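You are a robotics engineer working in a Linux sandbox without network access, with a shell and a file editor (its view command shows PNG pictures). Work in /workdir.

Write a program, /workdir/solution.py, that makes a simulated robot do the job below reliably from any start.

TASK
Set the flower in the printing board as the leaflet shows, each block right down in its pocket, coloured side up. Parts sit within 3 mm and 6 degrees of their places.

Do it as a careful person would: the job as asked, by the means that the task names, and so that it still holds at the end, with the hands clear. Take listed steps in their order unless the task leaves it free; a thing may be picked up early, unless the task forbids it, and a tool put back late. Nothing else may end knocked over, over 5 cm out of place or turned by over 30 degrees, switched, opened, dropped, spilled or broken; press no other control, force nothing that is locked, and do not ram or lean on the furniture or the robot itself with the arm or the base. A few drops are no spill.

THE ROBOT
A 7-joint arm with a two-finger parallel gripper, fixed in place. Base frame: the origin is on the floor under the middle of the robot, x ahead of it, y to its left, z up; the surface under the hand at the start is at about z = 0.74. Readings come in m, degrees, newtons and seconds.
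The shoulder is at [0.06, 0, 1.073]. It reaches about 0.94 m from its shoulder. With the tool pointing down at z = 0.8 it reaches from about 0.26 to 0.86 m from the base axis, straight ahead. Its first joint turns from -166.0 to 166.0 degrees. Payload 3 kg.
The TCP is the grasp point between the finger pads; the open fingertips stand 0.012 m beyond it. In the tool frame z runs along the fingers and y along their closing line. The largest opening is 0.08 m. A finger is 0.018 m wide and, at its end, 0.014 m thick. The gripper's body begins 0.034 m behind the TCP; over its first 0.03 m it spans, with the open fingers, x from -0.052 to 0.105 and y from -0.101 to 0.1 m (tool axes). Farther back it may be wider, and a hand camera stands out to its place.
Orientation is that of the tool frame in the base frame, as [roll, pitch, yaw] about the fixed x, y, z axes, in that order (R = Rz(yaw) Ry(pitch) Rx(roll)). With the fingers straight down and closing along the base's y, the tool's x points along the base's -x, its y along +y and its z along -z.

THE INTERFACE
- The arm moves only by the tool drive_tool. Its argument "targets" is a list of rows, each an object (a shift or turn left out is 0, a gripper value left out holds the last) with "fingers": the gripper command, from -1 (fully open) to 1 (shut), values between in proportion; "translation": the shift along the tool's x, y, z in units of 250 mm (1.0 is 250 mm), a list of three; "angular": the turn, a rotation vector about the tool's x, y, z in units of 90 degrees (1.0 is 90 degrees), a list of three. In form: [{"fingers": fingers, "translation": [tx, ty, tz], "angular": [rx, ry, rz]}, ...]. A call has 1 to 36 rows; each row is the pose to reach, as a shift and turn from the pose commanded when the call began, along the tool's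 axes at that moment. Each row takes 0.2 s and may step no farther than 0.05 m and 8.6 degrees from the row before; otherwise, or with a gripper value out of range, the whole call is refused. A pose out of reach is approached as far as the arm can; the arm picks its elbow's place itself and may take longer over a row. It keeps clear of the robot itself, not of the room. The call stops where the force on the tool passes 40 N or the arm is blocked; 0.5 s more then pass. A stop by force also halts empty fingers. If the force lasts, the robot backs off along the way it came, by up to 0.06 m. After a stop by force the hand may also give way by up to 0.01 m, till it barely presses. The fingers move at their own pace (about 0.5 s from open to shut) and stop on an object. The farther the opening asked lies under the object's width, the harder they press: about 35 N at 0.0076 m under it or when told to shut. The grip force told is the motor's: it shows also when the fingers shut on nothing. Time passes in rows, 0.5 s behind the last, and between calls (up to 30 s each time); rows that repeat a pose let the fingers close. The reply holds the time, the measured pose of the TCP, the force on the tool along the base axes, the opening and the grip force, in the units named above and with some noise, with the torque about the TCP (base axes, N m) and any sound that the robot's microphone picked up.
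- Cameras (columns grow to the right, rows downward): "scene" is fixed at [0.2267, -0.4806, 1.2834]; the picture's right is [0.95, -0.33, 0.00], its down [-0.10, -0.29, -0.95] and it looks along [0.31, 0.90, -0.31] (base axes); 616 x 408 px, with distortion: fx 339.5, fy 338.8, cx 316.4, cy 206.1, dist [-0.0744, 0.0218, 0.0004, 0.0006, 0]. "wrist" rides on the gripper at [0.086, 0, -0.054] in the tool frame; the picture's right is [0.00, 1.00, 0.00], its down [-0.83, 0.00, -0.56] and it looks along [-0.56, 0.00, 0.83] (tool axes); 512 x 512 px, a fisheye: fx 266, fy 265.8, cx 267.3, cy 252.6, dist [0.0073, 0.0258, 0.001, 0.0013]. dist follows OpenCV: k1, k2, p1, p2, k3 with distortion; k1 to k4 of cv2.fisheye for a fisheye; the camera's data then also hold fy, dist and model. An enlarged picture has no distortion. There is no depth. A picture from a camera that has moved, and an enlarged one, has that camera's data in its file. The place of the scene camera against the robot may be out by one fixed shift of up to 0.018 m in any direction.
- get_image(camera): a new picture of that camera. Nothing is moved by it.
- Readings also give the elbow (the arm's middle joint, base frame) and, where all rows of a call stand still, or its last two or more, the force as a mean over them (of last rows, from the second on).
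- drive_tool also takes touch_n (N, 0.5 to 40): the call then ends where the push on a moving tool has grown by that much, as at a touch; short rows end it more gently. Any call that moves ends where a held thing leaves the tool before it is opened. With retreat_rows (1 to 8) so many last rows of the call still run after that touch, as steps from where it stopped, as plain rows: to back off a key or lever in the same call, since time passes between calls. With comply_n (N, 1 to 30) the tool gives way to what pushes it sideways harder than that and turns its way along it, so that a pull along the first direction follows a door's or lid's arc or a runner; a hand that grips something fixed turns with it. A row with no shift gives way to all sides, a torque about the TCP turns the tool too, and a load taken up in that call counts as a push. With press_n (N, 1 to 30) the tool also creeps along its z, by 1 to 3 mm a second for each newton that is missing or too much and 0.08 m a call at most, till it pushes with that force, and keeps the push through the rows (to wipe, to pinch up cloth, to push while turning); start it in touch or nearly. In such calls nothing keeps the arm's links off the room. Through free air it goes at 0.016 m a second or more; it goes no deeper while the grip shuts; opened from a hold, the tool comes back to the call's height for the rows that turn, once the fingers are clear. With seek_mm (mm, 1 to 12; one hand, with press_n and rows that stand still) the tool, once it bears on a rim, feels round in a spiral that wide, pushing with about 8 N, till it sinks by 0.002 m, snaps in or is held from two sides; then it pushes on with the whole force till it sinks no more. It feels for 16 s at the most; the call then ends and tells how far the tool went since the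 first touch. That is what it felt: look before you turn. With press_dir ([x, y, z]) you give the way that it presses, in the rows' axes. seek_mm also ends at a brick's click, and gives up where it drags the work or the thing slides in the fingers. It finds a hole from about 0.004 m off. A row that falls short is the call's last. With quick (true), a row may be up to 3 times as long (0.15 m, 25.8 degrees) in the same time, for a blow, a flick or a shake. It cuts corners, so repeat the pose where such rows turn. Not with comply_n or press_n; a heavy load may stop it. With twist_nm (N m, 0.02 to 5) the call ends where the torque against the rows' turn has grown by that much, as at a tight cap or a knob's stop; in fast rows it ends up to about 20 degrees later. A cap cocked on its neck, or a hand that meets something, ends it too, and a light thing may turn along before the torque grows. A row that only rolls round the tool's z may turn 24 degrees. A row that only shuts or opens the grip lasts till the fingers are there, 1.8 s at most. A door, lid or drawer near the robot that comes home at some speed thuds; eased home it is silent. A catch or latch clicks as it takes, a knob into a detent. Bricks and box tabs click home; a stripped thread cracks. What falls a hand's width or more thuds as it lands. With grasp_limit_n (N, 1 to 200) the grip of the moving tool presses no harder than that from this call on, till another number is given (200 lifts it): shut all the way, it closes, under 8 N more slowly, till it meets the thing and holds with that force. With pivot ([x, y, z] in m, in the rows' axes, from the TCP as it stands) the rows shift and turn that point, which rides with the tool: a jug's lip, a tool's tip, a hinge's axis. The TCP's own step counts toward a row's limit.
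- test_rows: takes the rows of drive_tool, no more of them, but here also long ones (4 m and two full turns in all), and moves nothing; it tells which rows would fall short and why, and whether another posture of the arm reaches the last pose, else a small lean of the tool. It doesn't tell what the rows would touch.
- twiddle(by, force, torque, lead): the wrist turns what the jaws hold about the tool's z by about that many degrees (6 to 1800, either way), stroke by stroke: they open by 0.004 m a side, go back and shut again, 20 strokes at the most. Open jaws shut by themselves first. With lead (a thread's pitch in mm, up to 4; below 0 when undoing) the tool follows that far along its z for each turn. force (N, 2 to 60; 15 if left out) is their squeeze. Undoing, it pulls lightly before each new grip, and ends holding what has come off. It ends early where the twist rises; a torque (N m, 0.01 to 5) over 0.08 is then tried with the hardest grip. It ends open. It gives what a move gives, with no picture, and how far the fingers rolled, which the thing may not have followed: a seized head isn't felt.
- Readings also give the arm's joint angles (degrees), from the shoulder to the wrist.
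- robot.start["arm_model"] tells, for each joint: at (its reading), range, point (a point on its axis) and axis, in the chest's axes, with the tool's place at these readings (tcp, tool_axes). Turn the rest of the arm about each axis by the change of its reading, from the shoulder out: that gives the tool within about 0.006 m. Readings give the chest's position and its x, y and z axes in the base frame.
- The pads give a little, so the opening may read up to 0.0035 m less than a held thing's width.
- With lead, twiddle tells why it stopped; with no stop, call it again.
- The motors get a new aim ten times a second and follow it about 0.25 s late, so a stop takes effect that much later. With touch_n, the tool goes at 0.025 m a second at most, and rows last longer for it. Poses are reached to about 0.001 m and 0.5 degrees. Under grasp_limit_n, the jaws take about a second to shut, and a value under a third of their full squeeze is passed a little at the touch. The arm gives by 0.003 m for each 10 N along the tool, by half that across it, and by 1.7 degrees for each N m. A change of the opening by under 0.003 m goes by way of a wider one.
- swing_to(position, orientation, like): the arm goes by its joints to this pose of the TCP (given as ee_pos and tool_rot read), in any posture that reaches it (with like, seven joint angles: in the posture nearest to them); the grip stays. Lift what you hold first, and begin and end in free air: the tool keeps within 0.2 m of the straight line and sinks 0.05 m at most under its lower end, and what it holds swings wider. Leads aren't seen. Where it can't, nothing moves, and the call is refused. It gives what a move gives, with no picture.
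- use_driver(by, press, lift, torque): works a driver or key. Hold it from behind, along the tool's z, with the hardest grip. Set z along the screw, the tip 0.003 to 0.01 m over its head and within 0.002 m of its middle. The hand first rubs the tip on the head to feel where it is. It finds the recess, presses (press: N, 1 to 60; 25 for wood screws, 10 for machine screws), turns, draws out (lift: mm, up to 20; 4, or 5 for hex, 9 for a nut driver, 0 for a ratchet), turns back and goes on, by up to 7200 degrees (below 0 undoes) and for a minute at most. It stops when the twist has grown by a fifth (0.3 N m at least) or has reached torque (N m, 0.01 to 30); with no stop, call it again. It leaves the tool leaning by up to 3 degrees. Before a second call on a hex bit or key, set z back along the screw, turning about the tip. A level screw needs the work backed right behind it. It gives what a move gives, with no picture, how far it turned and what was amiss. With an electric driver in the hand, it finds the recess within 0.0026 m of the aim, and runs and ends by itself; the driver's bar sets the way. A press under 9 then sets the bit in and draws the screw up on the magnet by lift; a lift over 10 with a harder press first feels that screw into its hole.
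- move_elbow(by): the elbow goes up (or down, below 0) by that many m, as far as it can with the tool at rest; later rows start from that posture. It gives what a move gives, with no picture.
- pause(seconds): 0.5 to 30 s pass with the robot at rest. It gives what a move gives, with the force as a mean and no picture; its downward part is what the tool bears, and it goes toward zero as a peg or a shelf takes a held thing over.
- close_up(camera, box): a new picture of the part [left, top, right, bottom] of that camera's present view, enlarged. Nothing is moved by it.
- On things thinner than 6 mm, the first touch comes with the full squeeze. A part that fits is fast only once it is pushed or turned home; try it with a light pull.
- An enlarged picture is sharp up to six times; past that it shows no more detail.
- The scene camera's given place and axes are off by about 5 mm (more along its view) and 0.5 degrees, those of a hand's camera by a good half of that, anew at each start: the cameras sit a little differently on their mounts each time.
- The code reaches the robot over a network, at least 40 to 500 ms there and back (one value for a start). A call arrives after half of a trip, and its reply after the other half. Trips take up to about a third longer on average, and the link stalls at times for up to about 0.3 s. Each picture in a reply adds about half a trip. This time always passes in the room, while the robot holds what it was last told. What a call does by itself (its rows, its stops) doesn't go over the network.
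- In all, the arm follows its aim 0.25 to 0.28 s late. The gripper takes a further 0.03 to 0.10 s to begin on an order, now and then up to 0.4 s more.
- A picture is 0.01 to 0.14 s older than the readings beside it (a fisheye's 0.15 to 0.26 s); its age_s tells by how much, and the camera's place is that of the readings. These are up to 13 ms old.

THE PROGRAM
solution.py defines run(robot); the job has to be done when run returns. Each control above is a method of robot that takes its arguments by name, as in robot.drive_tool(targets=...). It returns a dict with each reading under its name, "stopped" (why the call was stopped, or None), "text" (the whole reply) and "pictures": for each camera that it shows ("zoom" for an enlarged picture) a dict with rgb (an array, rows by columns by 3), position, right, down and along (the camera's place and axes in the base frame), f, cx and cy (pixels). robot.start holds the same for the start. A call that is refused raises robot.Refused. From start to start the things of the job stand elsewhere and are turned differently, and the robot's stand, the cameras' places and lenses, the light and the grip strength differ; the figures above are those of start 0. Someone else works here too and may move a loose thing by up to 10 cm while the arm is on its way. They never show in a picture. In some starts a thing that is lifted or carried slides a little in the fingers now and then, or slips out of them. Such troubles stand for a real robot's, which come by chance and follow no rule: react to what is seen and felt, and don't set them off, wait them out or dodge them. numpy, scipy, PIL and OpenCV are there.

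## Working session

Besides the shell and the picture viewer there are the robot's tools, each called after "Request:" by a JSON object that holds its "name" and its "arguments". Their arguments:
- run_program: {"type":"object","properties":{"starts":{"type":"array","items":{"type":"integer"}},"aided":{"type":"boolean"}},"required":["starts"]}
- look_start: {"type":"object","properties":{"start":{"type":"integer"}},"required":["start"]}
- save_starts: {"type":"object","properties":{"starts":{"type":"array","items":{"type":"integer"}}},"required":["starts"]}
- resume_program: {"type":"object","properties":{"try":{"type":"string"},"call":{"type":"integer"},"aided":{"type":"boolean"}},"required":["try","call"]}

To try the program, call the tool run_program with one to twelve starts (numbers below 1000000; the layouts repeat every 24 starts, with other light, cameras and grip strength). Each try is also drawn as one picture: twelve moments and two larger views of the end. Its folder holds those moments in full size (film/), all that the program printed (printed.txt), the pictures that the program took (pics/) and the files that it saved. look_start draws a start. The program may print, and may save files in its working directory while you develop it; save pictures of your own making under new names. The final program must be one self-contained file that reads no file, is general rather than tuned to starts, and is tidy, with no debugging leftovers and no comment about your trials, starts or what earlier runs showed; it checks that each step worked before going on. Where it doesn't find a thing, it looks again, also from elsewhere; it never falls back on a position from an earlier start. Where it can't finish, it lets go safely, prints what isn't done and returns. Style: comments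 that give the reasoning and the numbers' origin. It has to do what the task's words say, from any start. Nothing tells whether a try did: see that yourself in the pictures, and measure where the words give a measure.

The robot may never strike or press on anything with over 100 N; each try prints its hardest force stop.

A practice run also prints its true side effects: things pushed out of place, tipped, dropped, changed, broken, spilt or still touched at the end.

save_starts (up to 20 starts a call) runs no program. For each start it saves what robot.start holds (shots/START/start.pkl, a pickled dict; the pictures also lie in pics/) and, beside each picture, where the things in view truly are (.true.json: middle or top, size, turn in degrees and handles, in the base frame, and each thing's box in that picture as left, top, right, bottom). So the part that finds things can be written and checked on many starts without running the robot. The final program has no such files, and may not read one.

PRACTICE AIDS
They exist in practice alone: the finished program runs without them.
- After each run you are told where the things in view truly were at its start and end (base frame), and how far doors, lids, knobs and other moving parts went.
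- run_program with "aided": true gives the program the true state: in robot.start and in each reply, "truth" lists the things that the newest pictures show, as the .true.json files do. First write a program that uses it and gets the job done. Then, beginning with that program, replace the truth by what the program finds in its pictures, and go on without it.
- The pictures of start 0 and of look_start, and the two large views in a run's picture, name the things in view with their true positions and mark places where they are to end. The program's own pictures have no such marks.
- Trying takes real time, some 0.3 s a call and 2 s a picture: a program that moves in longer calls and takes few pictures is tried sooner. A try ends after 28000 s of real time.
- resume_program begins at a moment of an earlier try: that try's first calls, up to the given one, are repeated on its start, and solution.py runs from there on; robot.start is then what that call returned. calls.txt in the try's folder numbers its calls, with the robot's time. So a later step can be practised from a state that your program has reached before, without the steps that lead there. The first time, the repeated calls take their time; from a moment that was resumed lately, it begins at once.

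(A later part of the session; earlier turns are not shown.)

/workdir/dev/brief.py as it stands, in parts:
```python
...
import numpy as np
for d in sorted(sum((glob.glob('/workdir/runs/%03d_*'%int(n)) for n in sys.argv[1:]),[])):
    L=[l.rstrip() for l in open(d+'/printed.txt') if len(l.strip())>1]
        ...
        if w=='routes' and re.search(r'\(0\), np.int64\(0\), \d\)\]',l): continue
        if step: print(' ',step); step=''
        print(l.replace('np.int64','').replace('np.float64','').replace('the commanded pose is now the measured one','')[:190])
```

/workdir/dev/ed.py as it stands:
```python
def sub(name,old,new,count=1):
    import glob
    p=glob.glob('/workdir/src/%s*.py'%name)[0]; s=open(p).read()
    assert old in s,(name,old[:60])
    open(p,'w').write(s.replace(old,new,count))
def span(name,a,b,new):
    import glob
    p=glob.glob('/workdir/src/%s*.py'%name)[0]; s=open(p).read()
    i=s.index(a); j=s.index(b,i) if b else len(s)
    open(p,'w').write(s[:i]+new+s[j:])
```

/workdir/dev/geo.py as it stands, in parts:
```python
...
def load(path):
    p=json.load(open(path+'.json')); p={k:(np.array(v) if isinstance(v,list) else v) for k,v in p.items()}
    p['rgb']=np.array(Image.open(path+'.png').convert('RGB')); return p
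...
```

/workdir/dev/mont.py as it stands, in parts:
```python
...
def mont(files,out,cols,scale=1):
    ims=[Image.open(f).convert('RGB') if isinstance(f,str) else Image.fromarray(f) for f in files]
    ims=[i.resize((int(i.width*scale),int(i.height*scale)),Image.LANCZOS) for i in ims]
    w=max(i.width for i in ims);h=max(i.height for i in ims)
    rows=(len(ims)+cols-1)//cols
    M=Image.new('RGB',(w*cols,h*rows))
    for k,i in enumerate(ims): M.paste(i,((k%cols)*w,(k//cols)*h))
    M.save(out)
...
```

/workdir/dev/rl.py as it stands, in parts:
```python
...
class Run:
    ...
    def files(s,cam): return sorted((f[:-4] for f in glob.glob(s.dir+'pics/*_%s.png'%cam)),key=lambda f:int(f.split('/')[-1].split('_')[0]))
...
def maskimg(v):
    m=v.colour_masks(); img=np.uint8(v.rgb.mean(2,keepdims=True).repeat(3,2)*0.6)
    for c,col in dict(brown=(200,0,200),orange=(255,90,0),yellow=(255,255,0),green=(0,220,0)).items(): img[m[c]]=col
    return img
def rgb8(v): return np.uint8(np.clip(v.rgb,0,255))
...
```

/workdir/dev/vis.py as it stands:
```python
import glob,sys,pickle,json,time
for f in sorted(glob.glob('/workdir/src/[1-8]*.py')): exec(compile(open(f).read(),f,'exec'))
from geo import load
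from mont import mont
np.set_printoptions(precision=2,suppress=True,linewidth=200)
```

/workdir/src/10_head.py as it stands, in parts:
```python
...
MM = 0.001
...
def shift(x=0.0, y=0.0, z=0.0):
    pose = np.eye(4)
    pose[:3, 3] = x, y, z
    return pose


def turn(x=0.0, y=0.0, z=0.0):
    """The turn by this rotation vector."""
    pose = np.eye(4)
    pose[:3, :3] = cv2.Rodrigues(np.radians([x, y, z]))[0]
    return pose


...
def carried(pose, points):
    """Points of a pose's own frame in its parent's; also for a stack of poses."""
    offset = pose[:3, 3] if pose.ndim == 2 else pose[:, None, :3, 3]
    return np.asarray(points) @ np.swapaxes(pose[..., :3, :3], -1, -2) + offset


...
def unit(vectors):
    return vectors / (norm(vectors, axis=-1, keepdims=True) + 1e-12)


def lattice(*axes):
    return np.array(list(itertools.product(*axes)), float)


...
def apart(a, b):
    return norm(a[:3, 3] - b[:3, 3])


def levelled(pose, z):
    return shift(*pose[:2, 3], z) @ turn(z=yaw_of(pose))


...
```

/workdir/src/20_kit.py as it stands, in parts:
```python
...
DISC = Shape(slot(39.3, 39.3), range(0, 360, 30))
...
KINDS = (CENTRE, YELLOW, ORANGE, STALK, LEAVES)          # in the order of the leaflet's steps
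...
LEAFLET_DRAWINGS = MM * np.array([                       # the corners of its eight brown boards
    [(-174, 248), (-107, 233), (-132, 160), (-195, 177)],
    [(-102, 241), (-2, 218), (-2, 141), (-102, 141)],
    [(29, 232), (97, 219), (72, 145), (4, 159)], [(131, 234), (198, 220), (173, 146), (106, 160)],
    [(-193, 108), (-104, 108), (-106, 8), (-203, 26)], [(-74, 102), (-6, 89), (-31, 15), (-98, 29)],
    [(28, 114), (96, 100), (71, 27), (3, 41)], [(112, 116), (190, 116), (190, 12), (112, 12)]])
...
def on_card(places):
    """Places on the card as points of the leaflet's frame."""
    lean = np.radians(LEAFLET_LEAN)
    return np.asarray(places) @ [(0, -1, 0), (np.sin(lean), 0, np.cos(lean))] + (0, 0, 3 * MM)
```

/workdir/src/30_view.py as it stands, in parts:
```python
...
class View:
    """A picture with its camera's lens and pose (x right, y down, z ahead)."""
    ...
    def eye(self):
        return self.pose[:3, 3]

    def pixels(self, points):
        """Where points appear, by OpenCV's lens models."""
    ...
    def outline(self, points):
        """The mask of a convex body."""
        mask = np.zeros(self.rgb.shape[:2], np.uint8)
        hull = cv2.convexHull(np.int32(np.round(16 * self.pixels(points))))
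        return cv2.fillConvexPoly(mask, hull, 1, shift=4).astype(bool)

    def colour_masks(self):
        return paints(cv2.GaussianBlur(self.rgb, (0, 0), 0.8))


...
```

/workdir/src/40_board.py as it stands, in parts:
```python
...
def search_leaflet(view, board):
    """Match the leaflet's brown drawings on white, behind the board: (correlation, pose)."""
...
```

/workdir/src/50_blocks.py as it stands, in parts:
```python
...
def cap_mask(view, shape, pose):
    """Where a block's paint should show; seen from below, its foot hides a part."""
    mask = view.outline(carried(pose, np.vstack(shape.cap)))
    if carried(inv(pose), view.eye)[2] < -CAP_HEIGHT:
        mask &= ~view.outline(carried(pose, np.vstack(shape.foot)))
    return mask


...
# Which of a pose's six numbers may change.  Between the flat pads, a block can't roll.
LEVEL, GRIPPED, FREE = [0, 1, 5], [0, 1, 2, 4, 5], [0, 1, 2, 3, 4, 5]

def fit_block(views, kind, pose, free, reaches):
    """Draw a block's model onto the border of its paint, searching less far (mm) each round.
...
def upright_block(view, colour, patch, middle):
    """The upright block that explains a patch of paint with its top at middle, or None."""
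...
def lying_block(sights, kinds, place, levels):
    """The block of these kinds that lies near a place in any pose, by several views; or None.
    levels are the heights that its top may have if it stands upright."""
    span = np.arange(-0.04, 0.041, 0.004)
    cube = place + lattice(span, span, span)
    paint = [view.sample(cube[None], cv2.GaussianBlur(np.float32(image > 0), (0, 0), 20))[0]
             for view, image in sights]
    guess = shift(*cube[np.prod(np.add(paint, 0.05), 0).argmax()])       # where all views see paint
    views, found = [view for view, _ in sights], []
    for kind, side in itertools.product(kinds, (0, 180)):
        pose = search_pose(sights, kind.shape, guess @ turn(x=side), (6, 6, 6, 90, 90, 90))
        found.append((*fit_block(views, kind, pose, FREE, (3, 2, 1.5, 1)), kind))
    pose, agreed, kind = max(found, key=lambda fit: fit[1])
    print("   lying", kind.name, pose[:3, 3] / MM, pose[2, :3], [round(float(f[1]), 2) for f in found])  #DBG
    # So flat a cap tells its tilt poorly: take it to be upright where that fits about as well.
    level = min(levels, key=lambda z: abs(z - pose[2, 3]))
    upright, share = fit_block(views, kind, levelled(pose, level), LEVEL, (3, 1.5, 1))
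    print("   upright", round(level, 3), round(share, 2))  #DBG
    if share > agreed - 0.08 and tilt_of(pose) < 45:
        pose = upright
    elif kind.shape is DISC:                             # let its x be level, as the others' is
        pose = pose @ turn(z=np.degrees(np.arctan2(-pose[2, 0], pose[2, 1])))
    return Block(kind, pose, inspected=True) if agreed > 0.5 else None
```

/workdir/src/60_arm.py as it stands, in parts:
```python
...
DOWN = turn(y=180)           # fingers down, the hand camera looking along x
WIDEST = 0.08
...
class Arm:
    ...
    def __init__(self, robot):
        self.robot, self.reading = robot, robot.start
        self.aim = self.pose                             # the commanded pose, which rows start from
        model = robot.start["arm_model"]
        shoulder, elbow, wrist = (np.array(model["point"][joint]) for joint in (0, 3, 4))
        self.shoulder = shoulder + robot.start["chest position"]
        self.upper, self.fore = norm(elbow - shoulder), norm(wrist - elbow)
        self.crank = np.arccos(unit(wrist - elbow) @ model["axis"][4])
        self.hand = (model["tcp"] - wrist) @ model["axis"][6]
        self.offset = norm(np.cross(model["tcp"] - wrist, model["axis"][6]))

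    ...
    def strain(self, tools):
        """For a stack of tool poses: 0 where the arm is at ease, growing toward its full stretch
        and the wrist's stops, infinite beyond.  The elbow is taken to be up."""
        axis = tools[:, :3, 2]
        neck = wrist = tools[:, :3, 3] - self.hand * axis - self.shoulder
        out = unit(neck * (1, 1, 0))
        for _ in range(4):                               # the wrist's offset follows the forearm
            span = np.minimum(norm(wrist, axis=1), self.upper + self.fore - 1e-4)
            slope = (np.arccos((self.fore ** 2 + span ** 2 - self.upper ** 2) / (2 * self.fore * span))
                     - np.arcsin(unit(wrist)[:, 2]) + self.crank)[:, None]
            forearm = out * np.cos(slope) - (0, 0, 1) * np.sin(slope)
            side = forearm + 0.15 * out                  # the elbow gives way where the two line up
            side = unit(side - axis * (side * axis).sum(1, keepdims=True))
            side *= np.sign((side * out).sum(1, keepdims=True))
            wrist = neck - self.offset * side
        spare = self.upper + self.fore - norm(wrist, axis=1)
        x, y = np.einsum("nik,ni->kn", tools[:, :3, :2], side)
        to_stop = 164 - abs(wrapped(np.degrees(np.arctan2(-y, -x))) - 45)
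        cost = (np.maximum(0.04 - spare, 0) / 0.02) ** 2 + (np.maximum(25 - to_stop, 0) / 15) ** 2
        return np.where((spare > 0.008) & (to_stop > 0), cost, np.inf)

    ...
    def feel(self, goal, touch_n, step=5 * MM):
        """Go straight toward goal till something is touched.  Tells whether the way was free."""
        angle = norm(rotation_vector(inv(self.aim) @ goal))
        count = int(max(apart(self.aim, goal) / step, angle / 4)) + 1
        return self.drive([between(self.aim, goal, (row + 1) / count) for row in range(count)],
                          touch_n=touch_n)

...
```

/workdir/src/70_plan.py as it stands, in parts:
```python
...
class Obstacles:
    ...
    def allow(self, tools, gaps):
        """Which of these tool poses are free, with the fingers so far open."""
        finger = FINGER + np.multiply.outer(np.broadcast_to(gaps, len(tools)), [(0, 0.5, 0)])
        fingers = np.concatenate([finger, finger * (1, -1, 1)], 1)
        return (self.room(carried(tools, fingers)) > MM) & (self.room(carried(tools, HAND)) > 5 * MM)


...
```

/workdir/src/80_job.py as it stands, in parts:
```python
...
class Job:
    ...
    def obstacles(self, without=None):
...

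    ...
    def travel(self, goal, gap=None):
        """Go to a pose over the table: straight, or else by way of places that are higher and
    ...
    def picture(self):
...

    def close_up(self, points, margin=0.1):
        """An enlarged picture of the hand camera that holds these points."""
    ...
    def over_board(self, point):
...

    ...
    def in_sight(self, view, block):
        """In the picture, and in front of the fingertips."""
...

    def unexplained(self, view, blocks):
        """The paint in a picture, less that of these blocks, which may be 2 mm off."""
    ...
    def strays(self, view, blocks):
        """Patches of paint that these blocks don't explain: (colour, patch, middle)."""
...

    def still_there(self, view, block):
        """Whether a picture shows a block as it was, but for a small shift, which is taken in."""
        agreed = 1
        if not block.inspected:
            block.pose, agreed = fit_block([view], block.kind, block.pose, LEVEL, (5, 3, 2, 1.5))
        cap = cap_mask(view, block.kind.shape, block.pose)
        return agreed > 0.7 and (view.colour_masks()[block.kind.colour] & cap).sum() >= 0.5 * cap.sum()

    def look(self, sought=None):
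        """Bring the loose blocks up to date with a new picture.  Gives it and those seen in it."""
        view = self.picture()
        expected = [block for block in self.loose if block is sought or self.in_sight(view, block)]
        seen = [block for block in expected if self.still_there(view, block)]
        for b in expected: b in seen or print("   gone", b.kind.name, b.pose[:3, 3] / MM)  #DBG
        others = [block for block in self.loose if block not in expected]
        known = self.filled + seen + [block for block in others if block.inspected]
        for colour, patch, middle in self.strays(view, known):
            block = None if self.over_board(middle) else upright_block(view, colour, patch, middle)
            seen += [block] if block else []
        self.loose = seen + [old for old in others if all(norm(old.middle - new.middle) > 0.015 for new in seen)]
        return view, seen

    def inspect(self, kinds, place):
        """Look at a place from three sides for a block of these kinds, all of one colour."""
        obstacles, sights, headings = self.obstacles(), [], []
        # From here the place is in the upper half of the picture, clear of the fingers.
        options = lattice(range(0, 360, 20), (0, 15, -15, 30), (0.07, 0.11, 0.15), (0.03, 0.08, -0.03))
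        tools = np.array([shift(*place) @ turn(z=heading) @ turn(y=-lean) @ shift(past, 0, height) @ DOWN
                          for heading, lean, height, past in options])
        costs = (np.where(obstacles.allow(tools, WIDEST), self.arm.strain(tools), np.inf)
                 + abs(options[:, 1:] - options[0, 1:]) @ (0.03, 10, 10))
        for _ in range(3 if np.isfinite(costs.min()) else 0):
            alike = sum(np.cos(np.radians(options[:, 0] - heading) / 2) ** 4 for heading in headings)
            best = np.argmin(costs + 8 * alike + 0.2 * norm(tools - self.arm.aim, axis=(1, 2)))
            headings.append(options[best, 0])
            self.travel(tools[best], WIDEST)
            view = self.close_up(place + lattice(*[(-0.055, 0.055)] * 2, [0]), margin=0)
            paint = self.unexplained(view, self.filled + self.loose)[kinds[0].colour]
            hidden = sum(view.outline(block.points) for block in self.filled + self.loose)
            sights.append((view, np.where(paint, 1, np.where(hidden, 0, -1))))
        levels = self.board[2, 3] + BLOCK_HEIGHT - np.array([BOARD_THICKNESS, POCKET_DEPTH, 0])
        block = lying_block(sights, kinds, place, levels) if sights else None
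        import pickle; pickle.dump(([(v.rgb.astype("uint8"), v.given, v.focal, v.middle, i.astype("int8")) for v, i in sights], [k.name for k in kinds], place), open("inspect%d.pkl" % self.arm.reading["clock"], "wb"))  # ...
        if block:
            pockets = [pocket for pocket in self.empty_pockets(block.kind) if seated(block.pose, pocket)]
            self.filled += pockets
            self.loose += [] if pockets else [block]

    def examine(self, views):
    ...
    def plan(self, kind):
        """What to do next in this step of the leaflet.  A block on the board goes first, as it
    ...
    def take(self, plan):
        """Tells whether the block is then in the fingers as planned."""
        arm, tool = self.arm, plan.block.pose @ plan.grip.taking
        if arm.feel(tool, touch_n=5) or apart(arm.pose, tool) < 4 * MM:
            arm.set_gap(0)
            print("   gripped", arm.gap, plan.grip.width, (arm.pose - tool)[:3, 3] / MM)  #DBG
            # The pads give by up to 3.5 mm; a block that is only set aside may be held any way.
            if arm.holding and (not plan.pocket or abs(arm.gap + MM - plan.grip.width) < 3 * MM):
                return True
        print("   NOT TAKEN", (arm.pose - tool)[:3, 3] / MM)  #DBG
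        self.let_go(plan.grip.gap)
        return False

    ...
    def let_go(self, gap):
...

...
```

Request:
{"name": "run_program", "arguments": {"starts": [28,35,30,25], "aided": true}}

```text
start 28: the program ran to its end; ended at 843 s after 387 calls; force stops 0; side effects: none; picture: runs/012_start28/film.png
truly, at the start (base frame, m): flower centre block middle [0.411, 0.327, 0.751], turned -131.0 degrees; yellow petal block middle [0.428, 0.545, 0.752], turned -39.0 degrees; orange petal block middle [0.659, 0.294, 0.752], turned -147.0 degrees; yellow petal block middle [0.728, 0.251, 0.752], turned 146.0 degrees; orange petal block middle [0.239, 0.432, 0.752], turned 46.0 degrees; yellow petal block middle [0.812, 0.444, 0.752], turned 69.0 degrees; orange petal block middle [0.548, 0.644, 0.752], turned -3.0 degrees; stalk block middle [0.807, 0.199, 0.751], turned 45.0 degrees; leaf block middle [0.806, 0.308, 0.752], turned 73.0 degrees; leaf block middle [0.327, 0.721, 0.752], turned -118.0 degrees
truly, at the end (base frame, m): flower centre block middle [0.619, 0.478, 0.763], turned -94.0 degrees; yellow petal block middle [0.658, 0.438, 0.764], turned -45.0 degrees; orange petal block middle [0.605, 0.424, 0.764], turned -105.0 degrees; yellow petal block middle [0.565, 0.463, 0.764], turned -165.0 degrees; orange petal block middle [0.58, 0.516, 0.764], turned 134.0 degrees; yellow petal block middle [0.633, 0.53, 0.764], turned 75.0 degrees; orange petal block middle [0.672, 0.492, 0.764], turned 15.0 degrees; stalk block middle [0.529, 0.389, 0.764], turned 45.0 degrees; leaf block middle [0.487, 0.419, 0.764], turned 105.0 degrees; leaf block middle [0.562, 0.346, 0.764], turned -15.0 degrees; flower leaflet middle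 [0.798, 0.695, 0.873], turned -47.0 degrees
                                                                                                                                                                                                                                                                                                                                                                                                                                                                                                                                                                                                                                                                                                                                                                                                                                                                                                                                                                                                                                                                                                                                                                                                                                                                                                                                                                                                                                                                                                                                                                                                                                                                                                                                                                                                                                                                                                                                                                                                                                                                                                                                                                                                                                                                                                                                                                                                                                                   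                                                                                                                                               .

start 35: the program ran to its end; ended at 957 s after 520 calls; force stops 0; side effects: none; picture: runs/012_start35/film.png
truly, at the start (base frame, m): flower centre block middle [0.369, -0.295, 0.751], turned -161.0 degrees; yellow petal block middle [0.662, -0.327, 0.752], turned -90.0 degrees; orange petal block middle [0.248, -0.494, 0.752], turned 138.0 degrees; yellow petal block middle [0.253, -0.601, 0.752], turned -80.0 degrees; orange petal block middle [0.643, -0.252, 0.752], turned 43.0 degrees; yellow petal block middle [0.385, -0.666, 0.752], turned 22.0 degrees; orange petal block middle [0.717, -0.43, 0.752], turned 88.0 degrees; stalk block middle [0.165, -0.663, 0.751], turned 17.0 degrees; leaf block middle [0.369, -0.813, 0.752], turned -19.0 degrees; leaf block middle [0.783, -0.246, 0.752], turned -6.0 degrees
truly, at the end (base frame, m): flower centre block middle [0.512, -0.512, 0.763], turned -154.0 degrees; yellow petal block middle [0.474, -0.552, 0.764], turned -135.0 degrees; orange petal block middle [0.46, -0.499, 0.764], turned 165.0 degrees; yellow petal block middle [0.566, -0.527, 0.764], turned -16.0 degrees; orange petal block middle [0.528, -0.566, 0.764], turned -75.0 degrees; yellow petal block middle [0.498, -0.46, 0.764], turned 105.0 degrees; orange petal block middle [0.551, -0.474, 0.764], turned 45.0 degrees; stalk block middle [0.423, -0.424, 0.764], turned -45.0 degrees; leaf block middle [0.38, -0.455, 0.764], turned -105.0 degrees; leaf block middle [0.454, -0.382, 0.764], turned 15.0 degrees; flower leaflet middle [0.706, -0.697, 0.873], turned -130.0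 degrees
                                                                                                                                                                                                                                                                                                                                                                                                                                                                                                                                                                                                                                                                                                                                                                                                                                                                                                                                                                                                                                                                                                                                                                                                                                                                                                                                                                                                                                                                                                                                                                                                                                                                                                                                                                                                                                                                                                                                                                                                                                                                                                                                                                                                                                                                                                                                                                                                                                                                                       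                                                                                                           .

start 30: the program ran to its end; ended at 939 s after 521 calls; force stops 0; side effects: none; picture: runs/012_start30/film.png
truly, at the start (base frame, m): flower centre block middle [0.532, 0.032, 0.751], turned -129.0 degrees; yellow petal block middle [0.743, 0.08, 0.752], turned -173.0 degrees; orange petal block middle [0.541, -0.247, 0.752], turned -13.0 degrees; yellow petal block middle [0.58, -0.314, 0.752], turned 177.0 degrees; orange petal block middle [0.687, 0.167, 0.752], turned 1.0 degrees; yellow petal block middle [0.753, -0.248, 0.752], turned -45.0 degrees; orange petal block middle [0.704, 0.223, 0.752], turned -27.0 degrees; stalk block middle [0.667, -0.488, 0.751], turned -64.0 degrees; leaf block middle [0.766, -0.403, 0.752], turned -178.0 degrees; leaf block middle [0.611, 0.324, 0.752], turned -112.0 degrees
truly, at the end (base frame, m): flower centre block middle [0.725, -0.099, 0.764], turned -93.0 degrees; yellow petal block middle [0.724, -0.155, 0.764], turned -89.0 degrees; orange petal block middle [0.678, -0.127, 0.764], turned -150.0 degrees; yellow petal block middle [0.677, -0.072, 0.764], turned 150.0 degrees; orange petal block middle [0.725, -0.045, 0.764], turned 90.0 degrees; yellow petal block middle [0.773, -0.072, 0.764], turned 30.0 degrees; orange petal block middle [0.773, -0.127, 0.764], turned -31.0 degrees; stalk block middle [0.6, -0.099, 0.764], turned 180.0 degrees; leaf block middle [0.591, -0.152, 0.764], turned -60.0 degrees; leaf block middle [0.591, -0.048, 0.764], turned 60.0 degrees; flower leaflet middle [0.993, -0.052, 0.873], turned -97.0 degrees
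                                                                                                                                                                                                                                                                                                                                                                                                                                                                                                                                                                                                                                                                                                                                                                                                                                                                                                                                                                                                                                                                                                                                                                                                                                                                                                                                                                                                                                                                                                                                                                                                                                                                                                                                                                                                                                                                                                                                                                                                                                                                                                                                                                                                                                                                                                                                                                                                                                                                                                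                                                                                                  .

start 25: the program ran to its end; ended at 882 s after 511 calls; force stops 0; side effects: none; picture: runs/012_start25/film.png
truly, at the start (base frame, m): flower centre block middle [0.656, 0.066, 0.751], turned -163.0 degrees; yellow petal block middle [0.787, 0.054, 0.752], turned 29.0 degrees; orange petal block middle [0.58, -0.337, 0.752], turned 121.0 degrees; yellow petal block middle [0.624, -0.416, 0.752], turned 101.0 degrees; orange petal block middle [0.575, 0.07, 0.752], turned -174.0 degrees; yellow petal block middle [0.691, -0.346, 0.752], turned -164.0 degrees; orange petal block middle [0.671, 0.127, 0.752], turned -171.0 degrees; stalk block middle [0.734, -0.451, 0.751], turned -55.0 degrees; leaf block middle [0.833, -0.368, 0.752], turned -12.0 degrees; leaf block middle [0.71, 0.2, 0.752], turned 40.0 degrees
truly, at the end (base frame, m): flower centre block middle [0.725, -0.149, 0.764], turned -155.0 degrees; yellow petal block middle [0.772, -0.122, 0.764], turned 30.0 degrees; orange petal block middle [0.667, -0.289, 0.751], turned -42.0 degrees; yellow petal block middle [0.678, -0.122, 0.764], turned 150.0 degrees; orange petal block middle [0.725, -0.094, 0.764], turned 90.0 degrees; yellow petal block middle [0.725, -0.204, 0.764], turned -90.0 degrees; orange petal block middle [0.677, -0.177, 0.764], turned -150.0 degrees; stalk block middle [0.734, -0.451, 0.751], turned -55.0 degrees; leaf block middle [0.833, -0.368, 0.752], turned -12.0 degrees; leaf block middle [0.71, 0.2, 0.752], turned 40.0 degrees; flower leaflet middle [1.01, -0.032, 0.873], turned -92.0 degrees
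                                                                                                                                                                                                                                                                                                                                                                                                                                                                                                                                                                                                                                                                                                                                                                                                                                                                                                                                                                                                                                                                                                                                                                                                                                                                                                                                                                                                                                                                                                                                                                                                                                                                                                                                                                                                                                                                                                                                                                                                                                                                                                                                                                                                                                                                                                                                                                                                                                                                                                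                                                                                                  .
```

```bash
cd /workdir/dev && python3 - <<'E'
s=open('brief.py').read()
s=s.replace("    step=''\n","    step='';last=''\n",1)
s=s.replace("        if step: print(","        if w=='plan':\n            key=l.split('grip')[1]\n            if key==last: continue\n            last=key\n        else: last=''\n        if w in('inspect','routes','upright','gone'): continue\n        if step: print(")
s=s.replace("'%03d_*'","'%03d_*'").replace("glob.glob('/workdir/runs/%03d_*'%int(n))","glob.glob('/workdir/runs/%03d_*'%int(n) if n.isdigit() else '/workdir/runs/'+n)")
s=s.replace("print(l.replace(","print(re.sub(r'(\\d\\d\\d)\\.\\d*',r'\\1',re.sub(' +',' ',l)).replace(")
open('brief.py','w').write(s)
E
python3 brief.py 12
```

```text
#### 012_start25 pics 142 | b0.85 l0.78 l0.69 yoyoyo ['[ 725.05 -149.3   759.0.98']
  held min 0.95 sits min 0.97 seeks 3 steps 11
 lying flower centre [656 66.12 762] [-0.03 0.01 1. ] [0.98, 0.97]
 TRUE flower centre block [0.656, 0.066, 0.751] tilt 0 board [-0.07 0.22]
 MINE [656 66.24 750] tilt 0
  == flower centre 85.2
 FUMBLE flower centre 10 [-0.08 -0.14 0.03]
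 lying yellow petal [787 54.78 763] [-0. 0.02 1. ] [0.99, 0.99]
 TRUE yellow petal block [0.787, 0.054, 0.752] tilt 0 board [0.06 0.2 ]
 MINE [790 56.31 751] tilt 1
  == yellow petal 165.8
 FUMBLE yellow petal -23 [-0.12 0.02 0.03]
 lying yellow petal [ 615 -109 783] [-0.02 -0.02 1. ] [0.95, 0.96]
 TRUE yellow petal block [0.615, -0.11, 0.772] tilt 0 board [-0.11 0.04]
 MINE [ 611 -110 771] tilt 1
 lying leaf [709 200 762] [ 0.01 -0. 1. ] [1.0, 1.0]
 TRUE leaf block [0.71, 0.2, 0.752] tilt 0 board [-0.01 0.35]
 MINE [706 197 750] tilt 0
  == yellow petal 234.8
 STOP 254 stopped in row 7: the held thing left the tool;  [0.6703, -0.1164, 0.7985] [23.3, 43.6, -35.4, 108, 37.8, 40.9, -4.6]
 lying yellow petal [ 657 -113 783] [-0.01 -0.01 1. ] [0.95, 0.95]
 TRUE yellow petal block [0.658, -0.114, 0.772] tilt 0 board [-0.07 0.04]
 MINE [ 654 -112 771] tilt 1
 lying orange petal [ 580 -336 762] [-0. 0.02 1. ] [0.98, 0.98]
 TRUE orange petal block [0.58, -0.337, 0.752] tilt 0 board [-0.15 -0.19]
 MINE [ 578 -333 750] tilt 0
  == orange petal 379.5
 FUMBLE orange petal -47 [-0.1 -0.09 0.07]
 lying orange petal [ 661 -290 728] [ 0.06 -0.09 -0.99] [0.31, 0.32]
 TRUE orange petal block [0.667, -0.289, 0.751] tilt 180 board [-0.06 -0.14]
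 lying orange petal [ 731 -203 772] [-0.51 0.63 0.59] [0.14, 0.07]
  == orange petal 531.8
 lying orange petal [ 660 -285 739] [ 0.01 -0.03 -1. ] [0.36, 0.56]
 TRUE orange petal block [0.667, -0.289, 0.751] tilt 180 board [-0.06 -0.14]
 MINE [ 656 -284 750] tilt 178
  == orange petal 600.1
 pushed [0.4 0.17 0.4 ] [2.0, 0.3, 6.2]
  == orange petal 630.7
 plan orange petal 7.5 DETOUR [ 0.56 -0.04 0.75] [ 660 -285 739] -8.5 grip [ 0. 0. 180] 0.005
 lying orange petal [ 661 -287 732] [ 0.1 -0.09 -0.99] [0.33, 0.34]
 TRUE orange petal block [0.667, -0.289, 0.751] tilt 180 board [-0.06 -0.14]
 lying stalk [ 737 -448 761] [0. 0.74 0.67] [0.9, 0.89]
 TRUE stalk block [0.734, -0.451, 0.751] tilt 0 board [ 0.01 -0.3 ]
 MINE [ 730 -452 753] tilt 48
 lying orange petal [ 661 -290 727] [ 0.14 -0.1 -0.99] [0.32, 0.32]
 TRUE orange petal block [0.667, -0.289, 0.751] tilt 180 board [-0.06 -0.14]
 MINE [ 730 -452 753] tilt 48
 lying orange petal [ 724 -143 808] [ 0.16 -0.72 -0.68] [0.19, 0.18]
 MINE [ 730 -452 753] tilt 48
Not done: no orange petal is found where it can be gripped
#### 012_start28 pics 73 | b0.64 l0.9 l0.75 yoyoyo ['[618.96 477.05 759.84]0.98']
  held min 0.93 sits min 0.91 seeks 5 steps 20
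  == flower centre 60.1
 FUMBLE flower centre -23 [-0.08 0.13 0.03]
 lying orange petal [659 294 763] [-0.01 -0.04 1. ] [0.99, 0.99]
 TRUE orange petal block [0.659, 0.294, 0.752] tilt 0 board [-0.1 -0.16]
 MINE [656 291 751] tilt 2
  == yellow petal 157.3
 FUMBLE yellow petal 27 [-0.15 0.13 0.03]
 lying yellow petal [351 459 752] [-0.19 -0.98 0.03] [0.97, 0.97]
 TRUE yellow petal block [0.363, 0.463, 0.752] tilt 90 board [-0.19 0.17]
 MINE [363 459 752] tilt 88
  == yellow petal 254.2
 plan yellow petal 6.0 DETOUR [0.55 0.28 0.77] [351 459 752] 106 grip [-0. 0. 90.] 0.016
  == yellow petal 287.6
 plan yellow petal 10.0 DETOUR [0.62 0.19 0.76] [532 270 762] -50.9 grip [90. -0. 0.] 0.016
  == yellow petal 354.4
 plan yellow petal 31.83 DETOUR [0.62 0.19 0.76] [813 444 762] -110 grip [-30. 40. -0.] 0.016
 plan yellow petal 31.17 DETOUR [0.62 0.19 0.76] [811 443 762] -111 grip [-30. 40. -0.] 0.016
 gripped 0.0269 0.03305266765378455 [ 0.29 0.1 -0.26]
  == yellow petal 399.5
 pushed [-0.08 0.52 0.18] [-2.7, 0.3, 3.3]
  == orange petal 498.9
 FUMBLE orange petal -33 [-0.13 -0.16 0.04]
  == stalk 576.6
 FUMBLE stalk -17 [-0.18 0.12 0.03]
 lying stalk [375 438 747] [-0. -1. 0.03] [0.96, 0.96]
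 TRUE stalk block [0.387, 0.438, 0.747] tilt 90 board [-0.19 0.14]
 MINE [387 438 746] tilt 88
  == stalk 636.7
 plan stalk 7.5 DETOUR [0.57 0.28 0.77] [375 438 747] 92.5 grip [-0. 0. 90.] 0.005
  == stalk 670.9
 plan stalk 7.75 DETOUR [0.62 0.22 0.76] [579 270 762] 45.7 grip [ 0. -0. 0.] 0.016
  == leaf 761.5
 FUMBLE leaf 40 [0.05 0.14 0.03]
  == leaf 798.8
filled 10 842
#### 012_start30 pics 106 | b0.56 l0.79 l0.66 yoyoyo ['[725.22 -98.87 759.4 ]0.98']
  held min 0.92 sits min 0.95 seeks 8 steps 24
  == flower centre 48.9
 FUMBLE flower centre 7 [-0. 0.03 0.03]
 lying flower centre [713 -73.21 782 ] [0.01 0.02 1. ] [0.94, 0.94]
 TRUE flower centre block [0.714, -0.073, 0.772] tilt 0 board [-0.01 0.03]
 MINE [713 -73.2 770 ] tilt 0
 lying leaf [ 766 -402 763 ] [ 0.02 -0.04 1. ] [0.94, 0.94]
 TRUE leaf block [0.766, -0.403, 0.752] tilt 0 board [ 0.04 -0.3 ]
 MINE [ 770 -402 750 ] tilt 0
  == yellow petal 147.9
 FUMBLE yellow petal -41 [-0.16 -0.12 0.05]
 lying yellow petal [ 560 -234 752 ] [-0.16 -0.99 -0.02] [0.81, 0.81]
 TRUE yellow petal block [0.565, -0.224, 0.752] tilt 90 board [-0.16 -0.12]
 MINE [ 568 -224 753] tilt 91
  == yellow petal 250.8
 plan yellow petal 60.0 DETOUR [ 0.6 -0.25 0.75] [ 560 -234 752 ] 156 grip [170 23. -91.] 0.08
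 lying yellow petal [ 559 -235 751] [ 0.52 0.85 -0.09] [0.76, 0.76]
 TRUE yellow petal block [0.565, -0.226, 0.752] tilt 90 board [-0.16 -0.13]
 MINE [ 560 -223 750] tilt 95
  == yellow petal 290.3
 plan yellow petal 60.0 DETOUR [ 0.59 -0.26 0.75] [ 559 -235 751] -21.9 grip [-34. 19. -96.] 0.08
 lying yellow petal [ 562 -243 751 ] [ 0.53 0.84 -0.1 ] [0.8, 0.8]
 TRUE yellow petal block [0.568, -0.234, 0.752] tilt 90 board [-0.16 -0.13]
 MINE [ 563 -231 750] tilt 96
  == yellow petal 331.4
 plan yellow petal 60.0 DETOUR [ 0.6 -0.26 0.75] [ 562 -243 751 ] -23.6 grip [-34. 20. -96.] 0.08
 lying yellow petal [ 564 -246 752] [-0.17 -0.98 0.01] [0.84, 0.74]
 TRUE yellow petal block [0.569, -0.236, 0.752] tilt 90 board [-0.16 -0.14]
 MINE [ 572 -237 752] tilt 89
  == yellow petal 372.7
 plan yellow petal 18.25 DETOUR [0.55 0. 0.77] [ 564 -246 752] 155 grip [-180 0. -100] 0.018
 lying orange petal [ 541 -254 762] [0.01 0.01 1. ] [0.99, 1.0]
 TRUE orange petal block [0.541, -0.254, 0.752] tilt 0 board [-0.19 -0.15]
 MINE [ 544 -255 750 ] tilt 0
  == yellow petal 418.4
 plan yellow petal 10.0 DETOUR [0.64 0.08 0.76] [548 28.24 762 ] 169 grip [-90. -0. 0.] 0.016
 lying leaf [611 325 762] [0.01 0.03 1. ] [1.0, 1.0]
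 TRUE leaf block [0.611, 0.324, 0.752] tilt 0 board [-0.11 0.42]
 MINE [612 328 750 ] tilt 0
  == orange petal 529.1
 FUMBLE orange petal -23 [ 0.03 -0.03 0.04]
 lying orange petal [ 749 -132 783] [-0.02 0.03 1. ] [0.91, 0.91]
 TRUE orange petal block [0.75, -0.133, 0.772] tilt 0 board [ 0.02 -0.03]
 MINE [ 753 -133 771] tilt 2
  == stalk 638.0
 FUMBLE stalk -41 [-0.13 -0.11 0.03]
 lying stalk [ 604 -228 753] [ 0.19 0.91 -0.36] [0.98, 0.81]
 TRUE stalk block [0.6, -0.219, 0.758] tilt 114 board [-0.13 -0.12]
 MINE [ 599 -219 757] tilt 111
  == stalk 687.1
 plan stalk 6.69 DETOUR [ 0.54 -0.19 0.77] [ 604 -228 753] 22.7 grip [-10. 0. -90.] 0.016
  == stalk 714.9
 plan stalk 7.75 DETOUR [ 0.59 -0.28 0.76] [ 523 -188 762 ] 89.3 grip [180 -0. 0.] 0.016
 plan stalk 7.75 DETOUR [ 0.59 -0.28 0.76] [ 522 -187 762 ] 89.7 grip [ 0. -0. 0.] 0.016
  == leaf 778.6
 FUMBLE leaf -34 [-0.1 0.16 0.03]
 lying leaf [695 49.02 753] [-0.12 0.99 0. ] [0.98, 0.98]
 TRUE leaf block [0.685, 0.052, 0.753] tilt 90 board [-0.04 0.15]
 MINE [683 47.89 753] tilt 90
  == leaf 831.1
 plan leaf 4.68 direct [ 766 -402 762 ] -177 grip [180 -15. 0.] 0.016
 sought [-1.8 2.26 2.56]
 sits [-1.92 -0.62] -0.2 1.0
  == leaf 864.5
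 plan leaf 6.0 DETOUR [0.56 0. 0.77] [695 49.02 753] 75.5 grip [ 0. 0. -90.] 0.016
  == leaf 885.4
 plan leaf 10.3 DETOUR [0.64 0.08 0.76] [551 21.37 762 ] 5.3 grip [90. -0. 0.] 0.01
 plan leaf 10.3 DETOUR [0.64 0.08 0.76] [551 22.13 762 ] 5.2 grip [-90. -0. 0.] 0.01
  == leaf 912.2
 sits [-1.46 0.83] 1.1 0.98
filled 10 939
#### 012_start35 pics 101 | b0.83 l0.94 l0.74 yoyoyo ['[ 512.63 -512.53  759.0.98']
  held min 0.9 sits min 0.9 seeks 8 steps 26
  == flower centre 48.4
 FUMBLE flower centre 3 [-0.05 0.08 0.03]
 lying flower centre [ 525 -414 783] [0.04 0. 1. ] [0.98, 0.98]
 TRUE flower centre block [0.525, -0.415, 0.772] tilt 0 board [-0.06 0.08]
 MINE [ 525 -415 772] tilt 2
  == yellow petal 133.7
 FUMBLE yellow petal 18 [-0.13 0.05 0.03]
 lying yellow petal [ 454 -378 782] [0.29 0.13 0.95] [0.9, 0.91]
 TRUE yellow petal block [0.455, -0.374, 0.77] tilt 18 board [-0.14 0.06]
 MINE [ 453 -377 770] tilt 18
 lying orange petal [ 247 -493 764] [-0.01 0.07 1. ] [0.99, 0.99]
 TRUE orange petal block [0.248, -0.494, 0.752] tilt 0 board [-0.2 -0.17]
 MINE [ 245 -490 752] tilt 4
  == orange petal 283.1
 STOP 294 stopped in row 3: the held thing left the tool;  [0.6426, -0.2641, 0.7972] [-9.2, 39.8, -15.7, 105, 16.3, 36.4, -77.4]
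 lying orange petal [ 620 -216 752 ] [-0.31 0.95 0.01] [0.98, 0.98]
 TRUE orange petal block [0.629, -0.225, 0.752] tilt 90 board [-0.12 0.29]
 MINE [ 630 -222 753] tilt 90
  == orange petal 379.6
 plan orange petal 6.0 DETOUR [ 0.47 -0.32 0.77] [ 620 -216 752 ] -134 grip [ 0. 0. -90.] 0.016
  == orange petal 404.5
 plan orange petal 10.0 DETOUR [ 0.57 -0.31 0.76] [ 477 -303 762 ] -31.9 grip [-90. -0. 0.] 0.016
  == orange petal 426.3
 FUMBLE orange petal 31 [-0.16 0.11 0.03]
 lying orange petal [ 503 -300 753 ] [-0.09 1. 0.01] [0.94, 0.74]
 TRUE orange petal block [0.493, -0.307, 0.753] tilt 90 board [-0.16 0.13]
 MINE [ 494 -309 754] tilt 90
  == orange petal 473.9
 plan orange petal 7.5 DETOUR [ 0.47 -0.32 0.77] [ 503 -300 753 ] 119 grip [ 0. 0. -90.] 0.005
 gripped 0.0219 0.023 [-0.2 0.28 2.95]
 lying orange petal [ 474 -300 764] [ 0.02 -0.02 1. ] [0.99, 0.99]
 TRUE orange petal block [0.475, -0.301, 0.752] tilt 0 board [-0.18 0.12]
 MINE [ 472 -298 752] tilt 2
  == orange petal 524.6
 plan orange petal 10.0 DETOUR [ 0.57 -0.31 0.76] [ 474 -300 764] -44.8 grip [90. -0. 0.] 0.016
  == stalk 586.0
 FUMBLE stalk -55 [-0.06 0.04 0.07]
 lying stalk [ 471 -478 773] [ 0.25 0.89 -0.39] [0.83, 0.83]
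 TRUE stalk block [0.473, -0.466, 0.776] tilt 114 board [-0.06 0. ]
 MINE [ 477 -470 778] tilt 113
  == stalk 644.0
 plan stalk 14.44 DETOUR [ 0.32 -0.44 0.77] [ 471 -478 773] -45.4 grip [-10. 0. -90.] 0.016
  == stalk 673.2
 plan stalk 7.75 DETOUR [ 0.3 -0.55 0.76] [ 302 -433 762 ] 44.4 grip [ 0. -0. 0.] 0.016
 plan stalk 7.75 DETOUR [ 0.27 -0.55 0.76] [ 302 -433 762 ] 45.0 grip [180 -0. 0.] 0.016
  == leaf 741.5
 FUMBLE leaf 17 [ 0.02 -0.14 0.03]
 lying leaf [ 461 -667 753] [-0.12 0.99 -0.01] [0.75, 0.98]
 TRUE leaf block [0.458, -0.657, 0.753] tilt 90 board [ 0.06 -0.14]
 MINE [ 453 -658 754] tilt 90
  == leaf 787.7
 plan leaf 6.34 DETOUR [ 0.47 -0.32 0.77] [ 461 -667 753] 17.0 grip [ 0. 0. -90.] 0.016
  == leaf 815.4
 plan leaf 10.3 DETOUR [ 0.57 -0.31 0.76] [ 475 -303 762 ] -38.0 grip [-90. -0. 0.] 0.01
 plan leaf 10.3 DETOUR [ 0.57 -0.31 0.76] [ 475 -303 762 ] -38.4 grip [90. -0. 0.] 0.01
  == leaf 843.0
 pushed [ 0.84 0.14 -0.43] [0.9, 2.1, 2.9]
  == leaf 867.2
 plan leaf 21.32 DETOUR [ 0.3 -0.55 0.76] [ 368 -813 762 ] -20.1 grip [165 40. 0.] 0.016
 gripped 0.0 0.03181704371647448 [-7.26 7.02 11.87]
 NOT TAKEN [-7.26 7.02 11.87]
  == leaf 892.6
 plan leaf 22.3 DETOUR [ 0.26 -0.57 0.76] [ 383 -835 762 ] -48.5 grip [165 40. 0.] 0.016
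 gripped 0.0291 0.03181704371647448 [-0.16 0.4 0.87]
  == leaf 921.1
filled 10 957
```

```bash
cd /workdir/dev && cat >> rl.py <<'E'
def sights_of(r,f):
    data,names,place=pickle.load(open(f,'rb')); out=[]
    for rgb,given,focal,middle,img in data:
        v=View(dict(rgb=rgb,right=given[:3,0],down=given[:3,1],along=given[:3,2],position=given[:3,3],f=focal[0],fy=focal[1],cx=middle[0],cy=middle[1]),r.mount,np.ones(3)); out.append((v,img))
    return out,[k for k in KINDS if k.name in names],place
def inspections(r): return sorted(glob.glob(r.dir+'inspect*.pkl'),key=lambda f:int(f.split('inspect')[-1][:-4]))
E
cat > t16.py <<'E'
from rl import *
r=Run(12,25); fs=inspections(r); print([f.split('/')[-1] for f in fs])
out=[]
for i in (6,10):
    s,k,p=sights_of(r,fs[i]); out+=[rgb8(v) for v,_ in s]+[maskimg(v) for v,_ in s]
mont(out,'/tmp/m.png',6,.55)
E
python3 t16.py; grep -n " 8[78][0-9]\.\| 89[0-9]\." ../runs/012_start35/calls.txt | head -20; grep -h -B1 gone ../runs/012_start25/printed.txt | cut -c1-110 | head -40
```

```text
['inspect85.pkl', 'inspect137.pkl', 'inspect216.pkl', 'inspect234.pkl', 'inspect279.pkl', 'inspect299.pkl', 'inspect513.pkl', 'inspect531.pkl', 'inspect569.pkl', 'inspect742.pkl', 'inspect790.pkl', 'inspect862.pkl', 'inspect881.pkl']
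476:476 873.9 s drive_tool
477:477 875.2 s pause
478:478 875.2 s get_image
479:479 876.4 s drive_tool
480:480 878.8 s drive_tool
481:481 879.9 s drive_tool
482:482 881.1 s drive_tool
483:483 883.0 s drive_tool
484:484 891.4 s drive_tool
485:485 892.6 s pause
486:486 892.7 s get_image
487:487 898.8 s drive_tool
calibrated [ 725.05 -149.3   759.14] 0.061196059990625246 [ 1.23 -3.8   0.39] [ 0.24  0.29 -0.25] 0.9816666666
   gone flower centre [655.33  67.58 762.14]
--
   FUMBLE flower centre 10 [-0.08 -0.14  0.03]
   gone yellow petal [786.9   56.47 762.14]
--
   FUMBLE yellow petal -23 [-0.12  0.02  0.03]
   gone leaf [710.31 202.43 762.14]
--
   STOP 254.2 stopped in row 7: the held thing left the tool; the commanded pose is now the measured one [0.67
   gone orange petal [ 579.64 -337.52  762.14]
--
   plan orange petal 7.5 DETOUR [ 0.56 -0.04  0.75] [ 660.11 -285.01  739.19] -8.5 grip [  0.   0. 180.] 0.005
   gone orange petal [ 660.11 -285.01  739.19]
--
   seen leaf [ 828.92 -367.37  762.14] -12.6
   gone stalk [ 735.42 -452.36  762.14]
```

View /tmp/m.png

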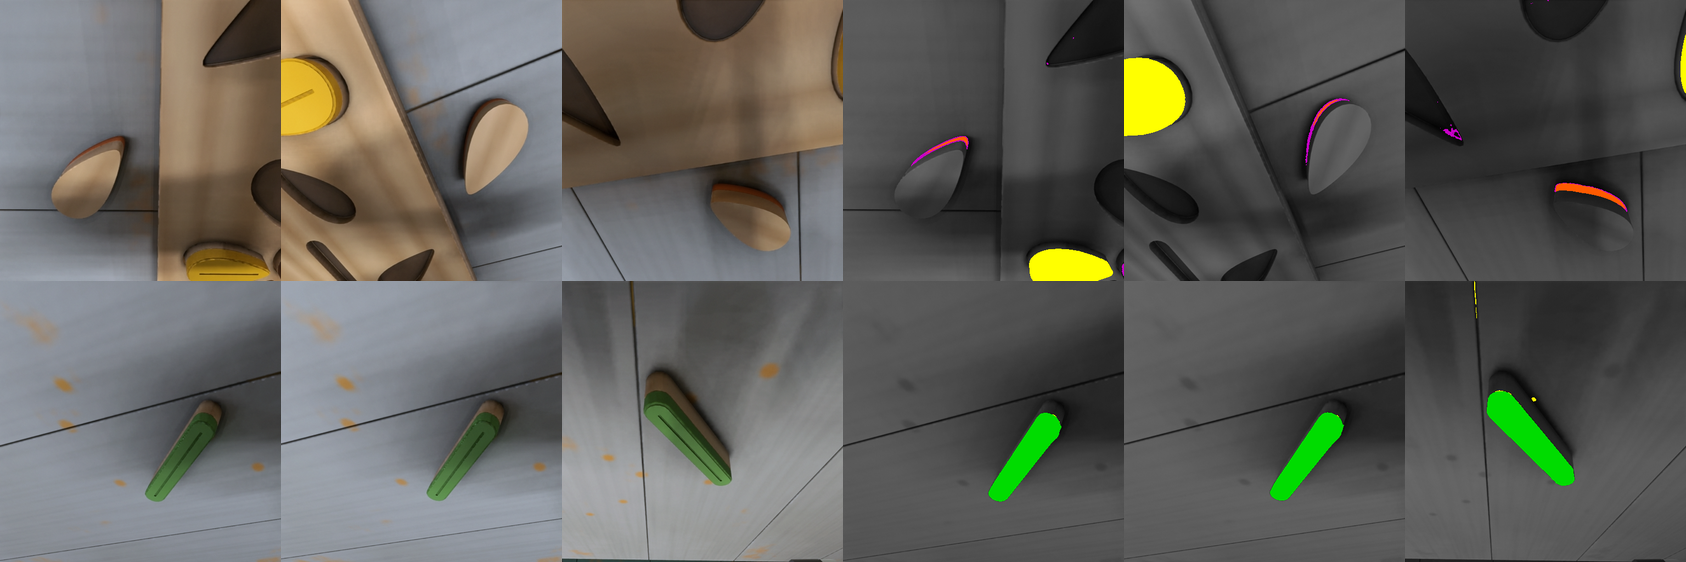

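```bash
cd /workdir/dev && python3 - <<'E'
from ed import *
span('80','    def still_there(','        levels = self.board','''    def look(self, sought=None):
        """Bring the loose blocks up to date with a new picture.  Gives it and those seen in it.
        One that is partly hidden is kept as it was, unless it is the one sought."""
        view = self.picture()
        masks, seen = view.colour_masks(), []
        for block in [block for block in self.loose if block is sought or self.in_sight(view, block)]:
            pose, agreed = block.pose, 1
            if not block.inspected:
                pose, agreed = fit_block([view], block.kind, pose, LEVEL, (5, 3, 2, 1.5))
            cap = cap_mask(view, block.kind.shape, pose)
            painted = (masks[block.kind.colour] & cap).sum() >= 0.4 * cap.sum()
            if painted and agreed > 0.7:
                block.pose = pose
                seen.append(block)
            elif block is sought or not painted:
                print("   gone", block.kind.name, block.pose[:3, 3] / MM, painted, round(agreed, 2))  #DBG
                self.loose.remove(block)
        others = [block for block in self.loose if block not in seen]
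        known = self.filled + seen + [block for block in others if block.inspected]
        for colour, patch, middle in self.strays(view, known):
            block = None if self.over_board(middle) else upright_block(view, colour, patch, middle)
            seen += [block] if block else []
        self.loose = seen + [old for old in others if all(norm(old.middle - new.middle) > 0.015 for new in seen)]
        return view, seen

    def inspect(self, kinds, place):
        """Look at a place from three sides for a block of these kinds, all of one colour.  The
        views slant by about 45 degrees, since one that is upside down shows paint only aside."""
        options = lattice(range(0, 360, 20), (0, 15, -15, 30), (0.07, 0.11, 0.15), (-0.04, 0, 0.04, 0.08))
        tools = np.array([shift(*place) @ turn(z=heading) @ turn(y=-lean) @ shift(past, 0, height) @ DOWN
                          for heading, lean, height, past in options])
        sides = unit((tools @ self.camera)[:, :3, 3] - place)
        costs = (np.where(self.obstacles().allow(tools, WIDEST), self.arm.strain(tools), np.inf)
                 + abs(options) @ (0, 0.03, 10, 0) + 8 * abs(sides[:, 2] - 0.7))
        sights = []
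        for _ in range(3 if np.isfinite(costs.min()) else 0):
            best = np.argmin(costs + 0.2 * norm(tools - self.arm.aim, axis=(1, 2)))
            costs += 6 * np.maximum(sides @ sides[best], 0) ** 4         # the next from elsewhere
            self.travel(tools[best], WIDEST)
            view = self.close_up(place + lattice(*[(-0.055, 0.055)] * 2, [0]), margin=0)
            paint = self.unexplained(view, self.filled + self.loose)[kinds[0].colour]
            hidden = sum(view.outline(block.points) for block in self.filled + self.loose)
            sights.append((view, np.where(paint, 1, np.where(hidden, 0, -1))))
''')
span('50','    # So flat a cap','    elif kind.shape is DISC:  ','''    # So flat a cap tells its tilt poorly: take it to stand upright where that fits about as well.
    upright, share = fit_block(views, kind, levelled(pose), UPRIGHT, (3, 1.5, 1))
    print("   upright", upright[2, 3], round(share, 2))  #DBG
    if share > agreed - 0.08 and abs(levels - upright[2, 3]).min() < 2.5 * MM:
        pose = upright
''')
sub('10','''def levelled(pose, z):
    return shift(*pose[:2, 3], z) @''','''def levelled(pose):
    return shift(*pose[:3, 3]) @''')
sub('50','LEVEL, GRIPPED, FREE = [0, 1, 5], ','LEVEL, UPRIGHT, GRIPPED, FREE = [0, 1, 5], [0, 1, 2, 5], ')
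sub('60','''        model = robot.start''','''        self.failures = []                               # poses in which a grip came to nothing
        model = robot.start''')
sub('60','''        return np.where((spare > 0.008) & (to_stop > 0), cost, np.inf)''','''        for failure in self.failures:                    # within 0.03 m and about 20 degrees
            cost += 15 * (norm((tools - failure) * (1, 1, 1, 16), axis=(1, 2)) < 0.5)
        return np.where((spare > 0.008) & (to_stop > 5), cost, np.inf)''')
sub('80','''        if arm.feel(tool, touch_n=5) or apart(arm.pose, tool) < 4 * MM:
''','''        arm.feel(tool, touch_n=5)
        if apart(arm.pose, tool) < 4 * MM:
''')
sub('80','''(arm.pose - tool)[:3, 3] / MM)  #DBG
        self.let_go(plan.grip.gap)''','''(arm.pose - tool)[:3, 3] / MM, arm.reading["joint angles"])  #DBG
        arm.failures.append(tool)
        self.let_go(plan.grip.gap)''')
E
cat > t17.py <<'E'
from rl import *
out=[]
for n,st in ((12,30),(12,25),(10,10),(10,7)):
    r=Run(n,st); v=r.view(r.files('wrist')[2] if '000_' in r.files('wrist')[0] else r.files('wrist')[1]); v.mount=np.eye(4)
    s,p=search_leaflet(v,r.board); img=rgb8(v).copy(); print(s,v.name)
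    for o in LEAFLET_DRAWINGS: cv2.polylines(img,[np.int32(v.pixels(carried(p,on_card(o))))],True,(0,255,255))
    out.append(img)
mont(out,'/tmp/m.png',4,.8)
E
python3 t17.py
```

```text
0.6624756298878178 007_wrist
0.6801748738816804 007_wrist
0.6819203344333731 007_wrist
0.7946299292244479 007_wrist
```

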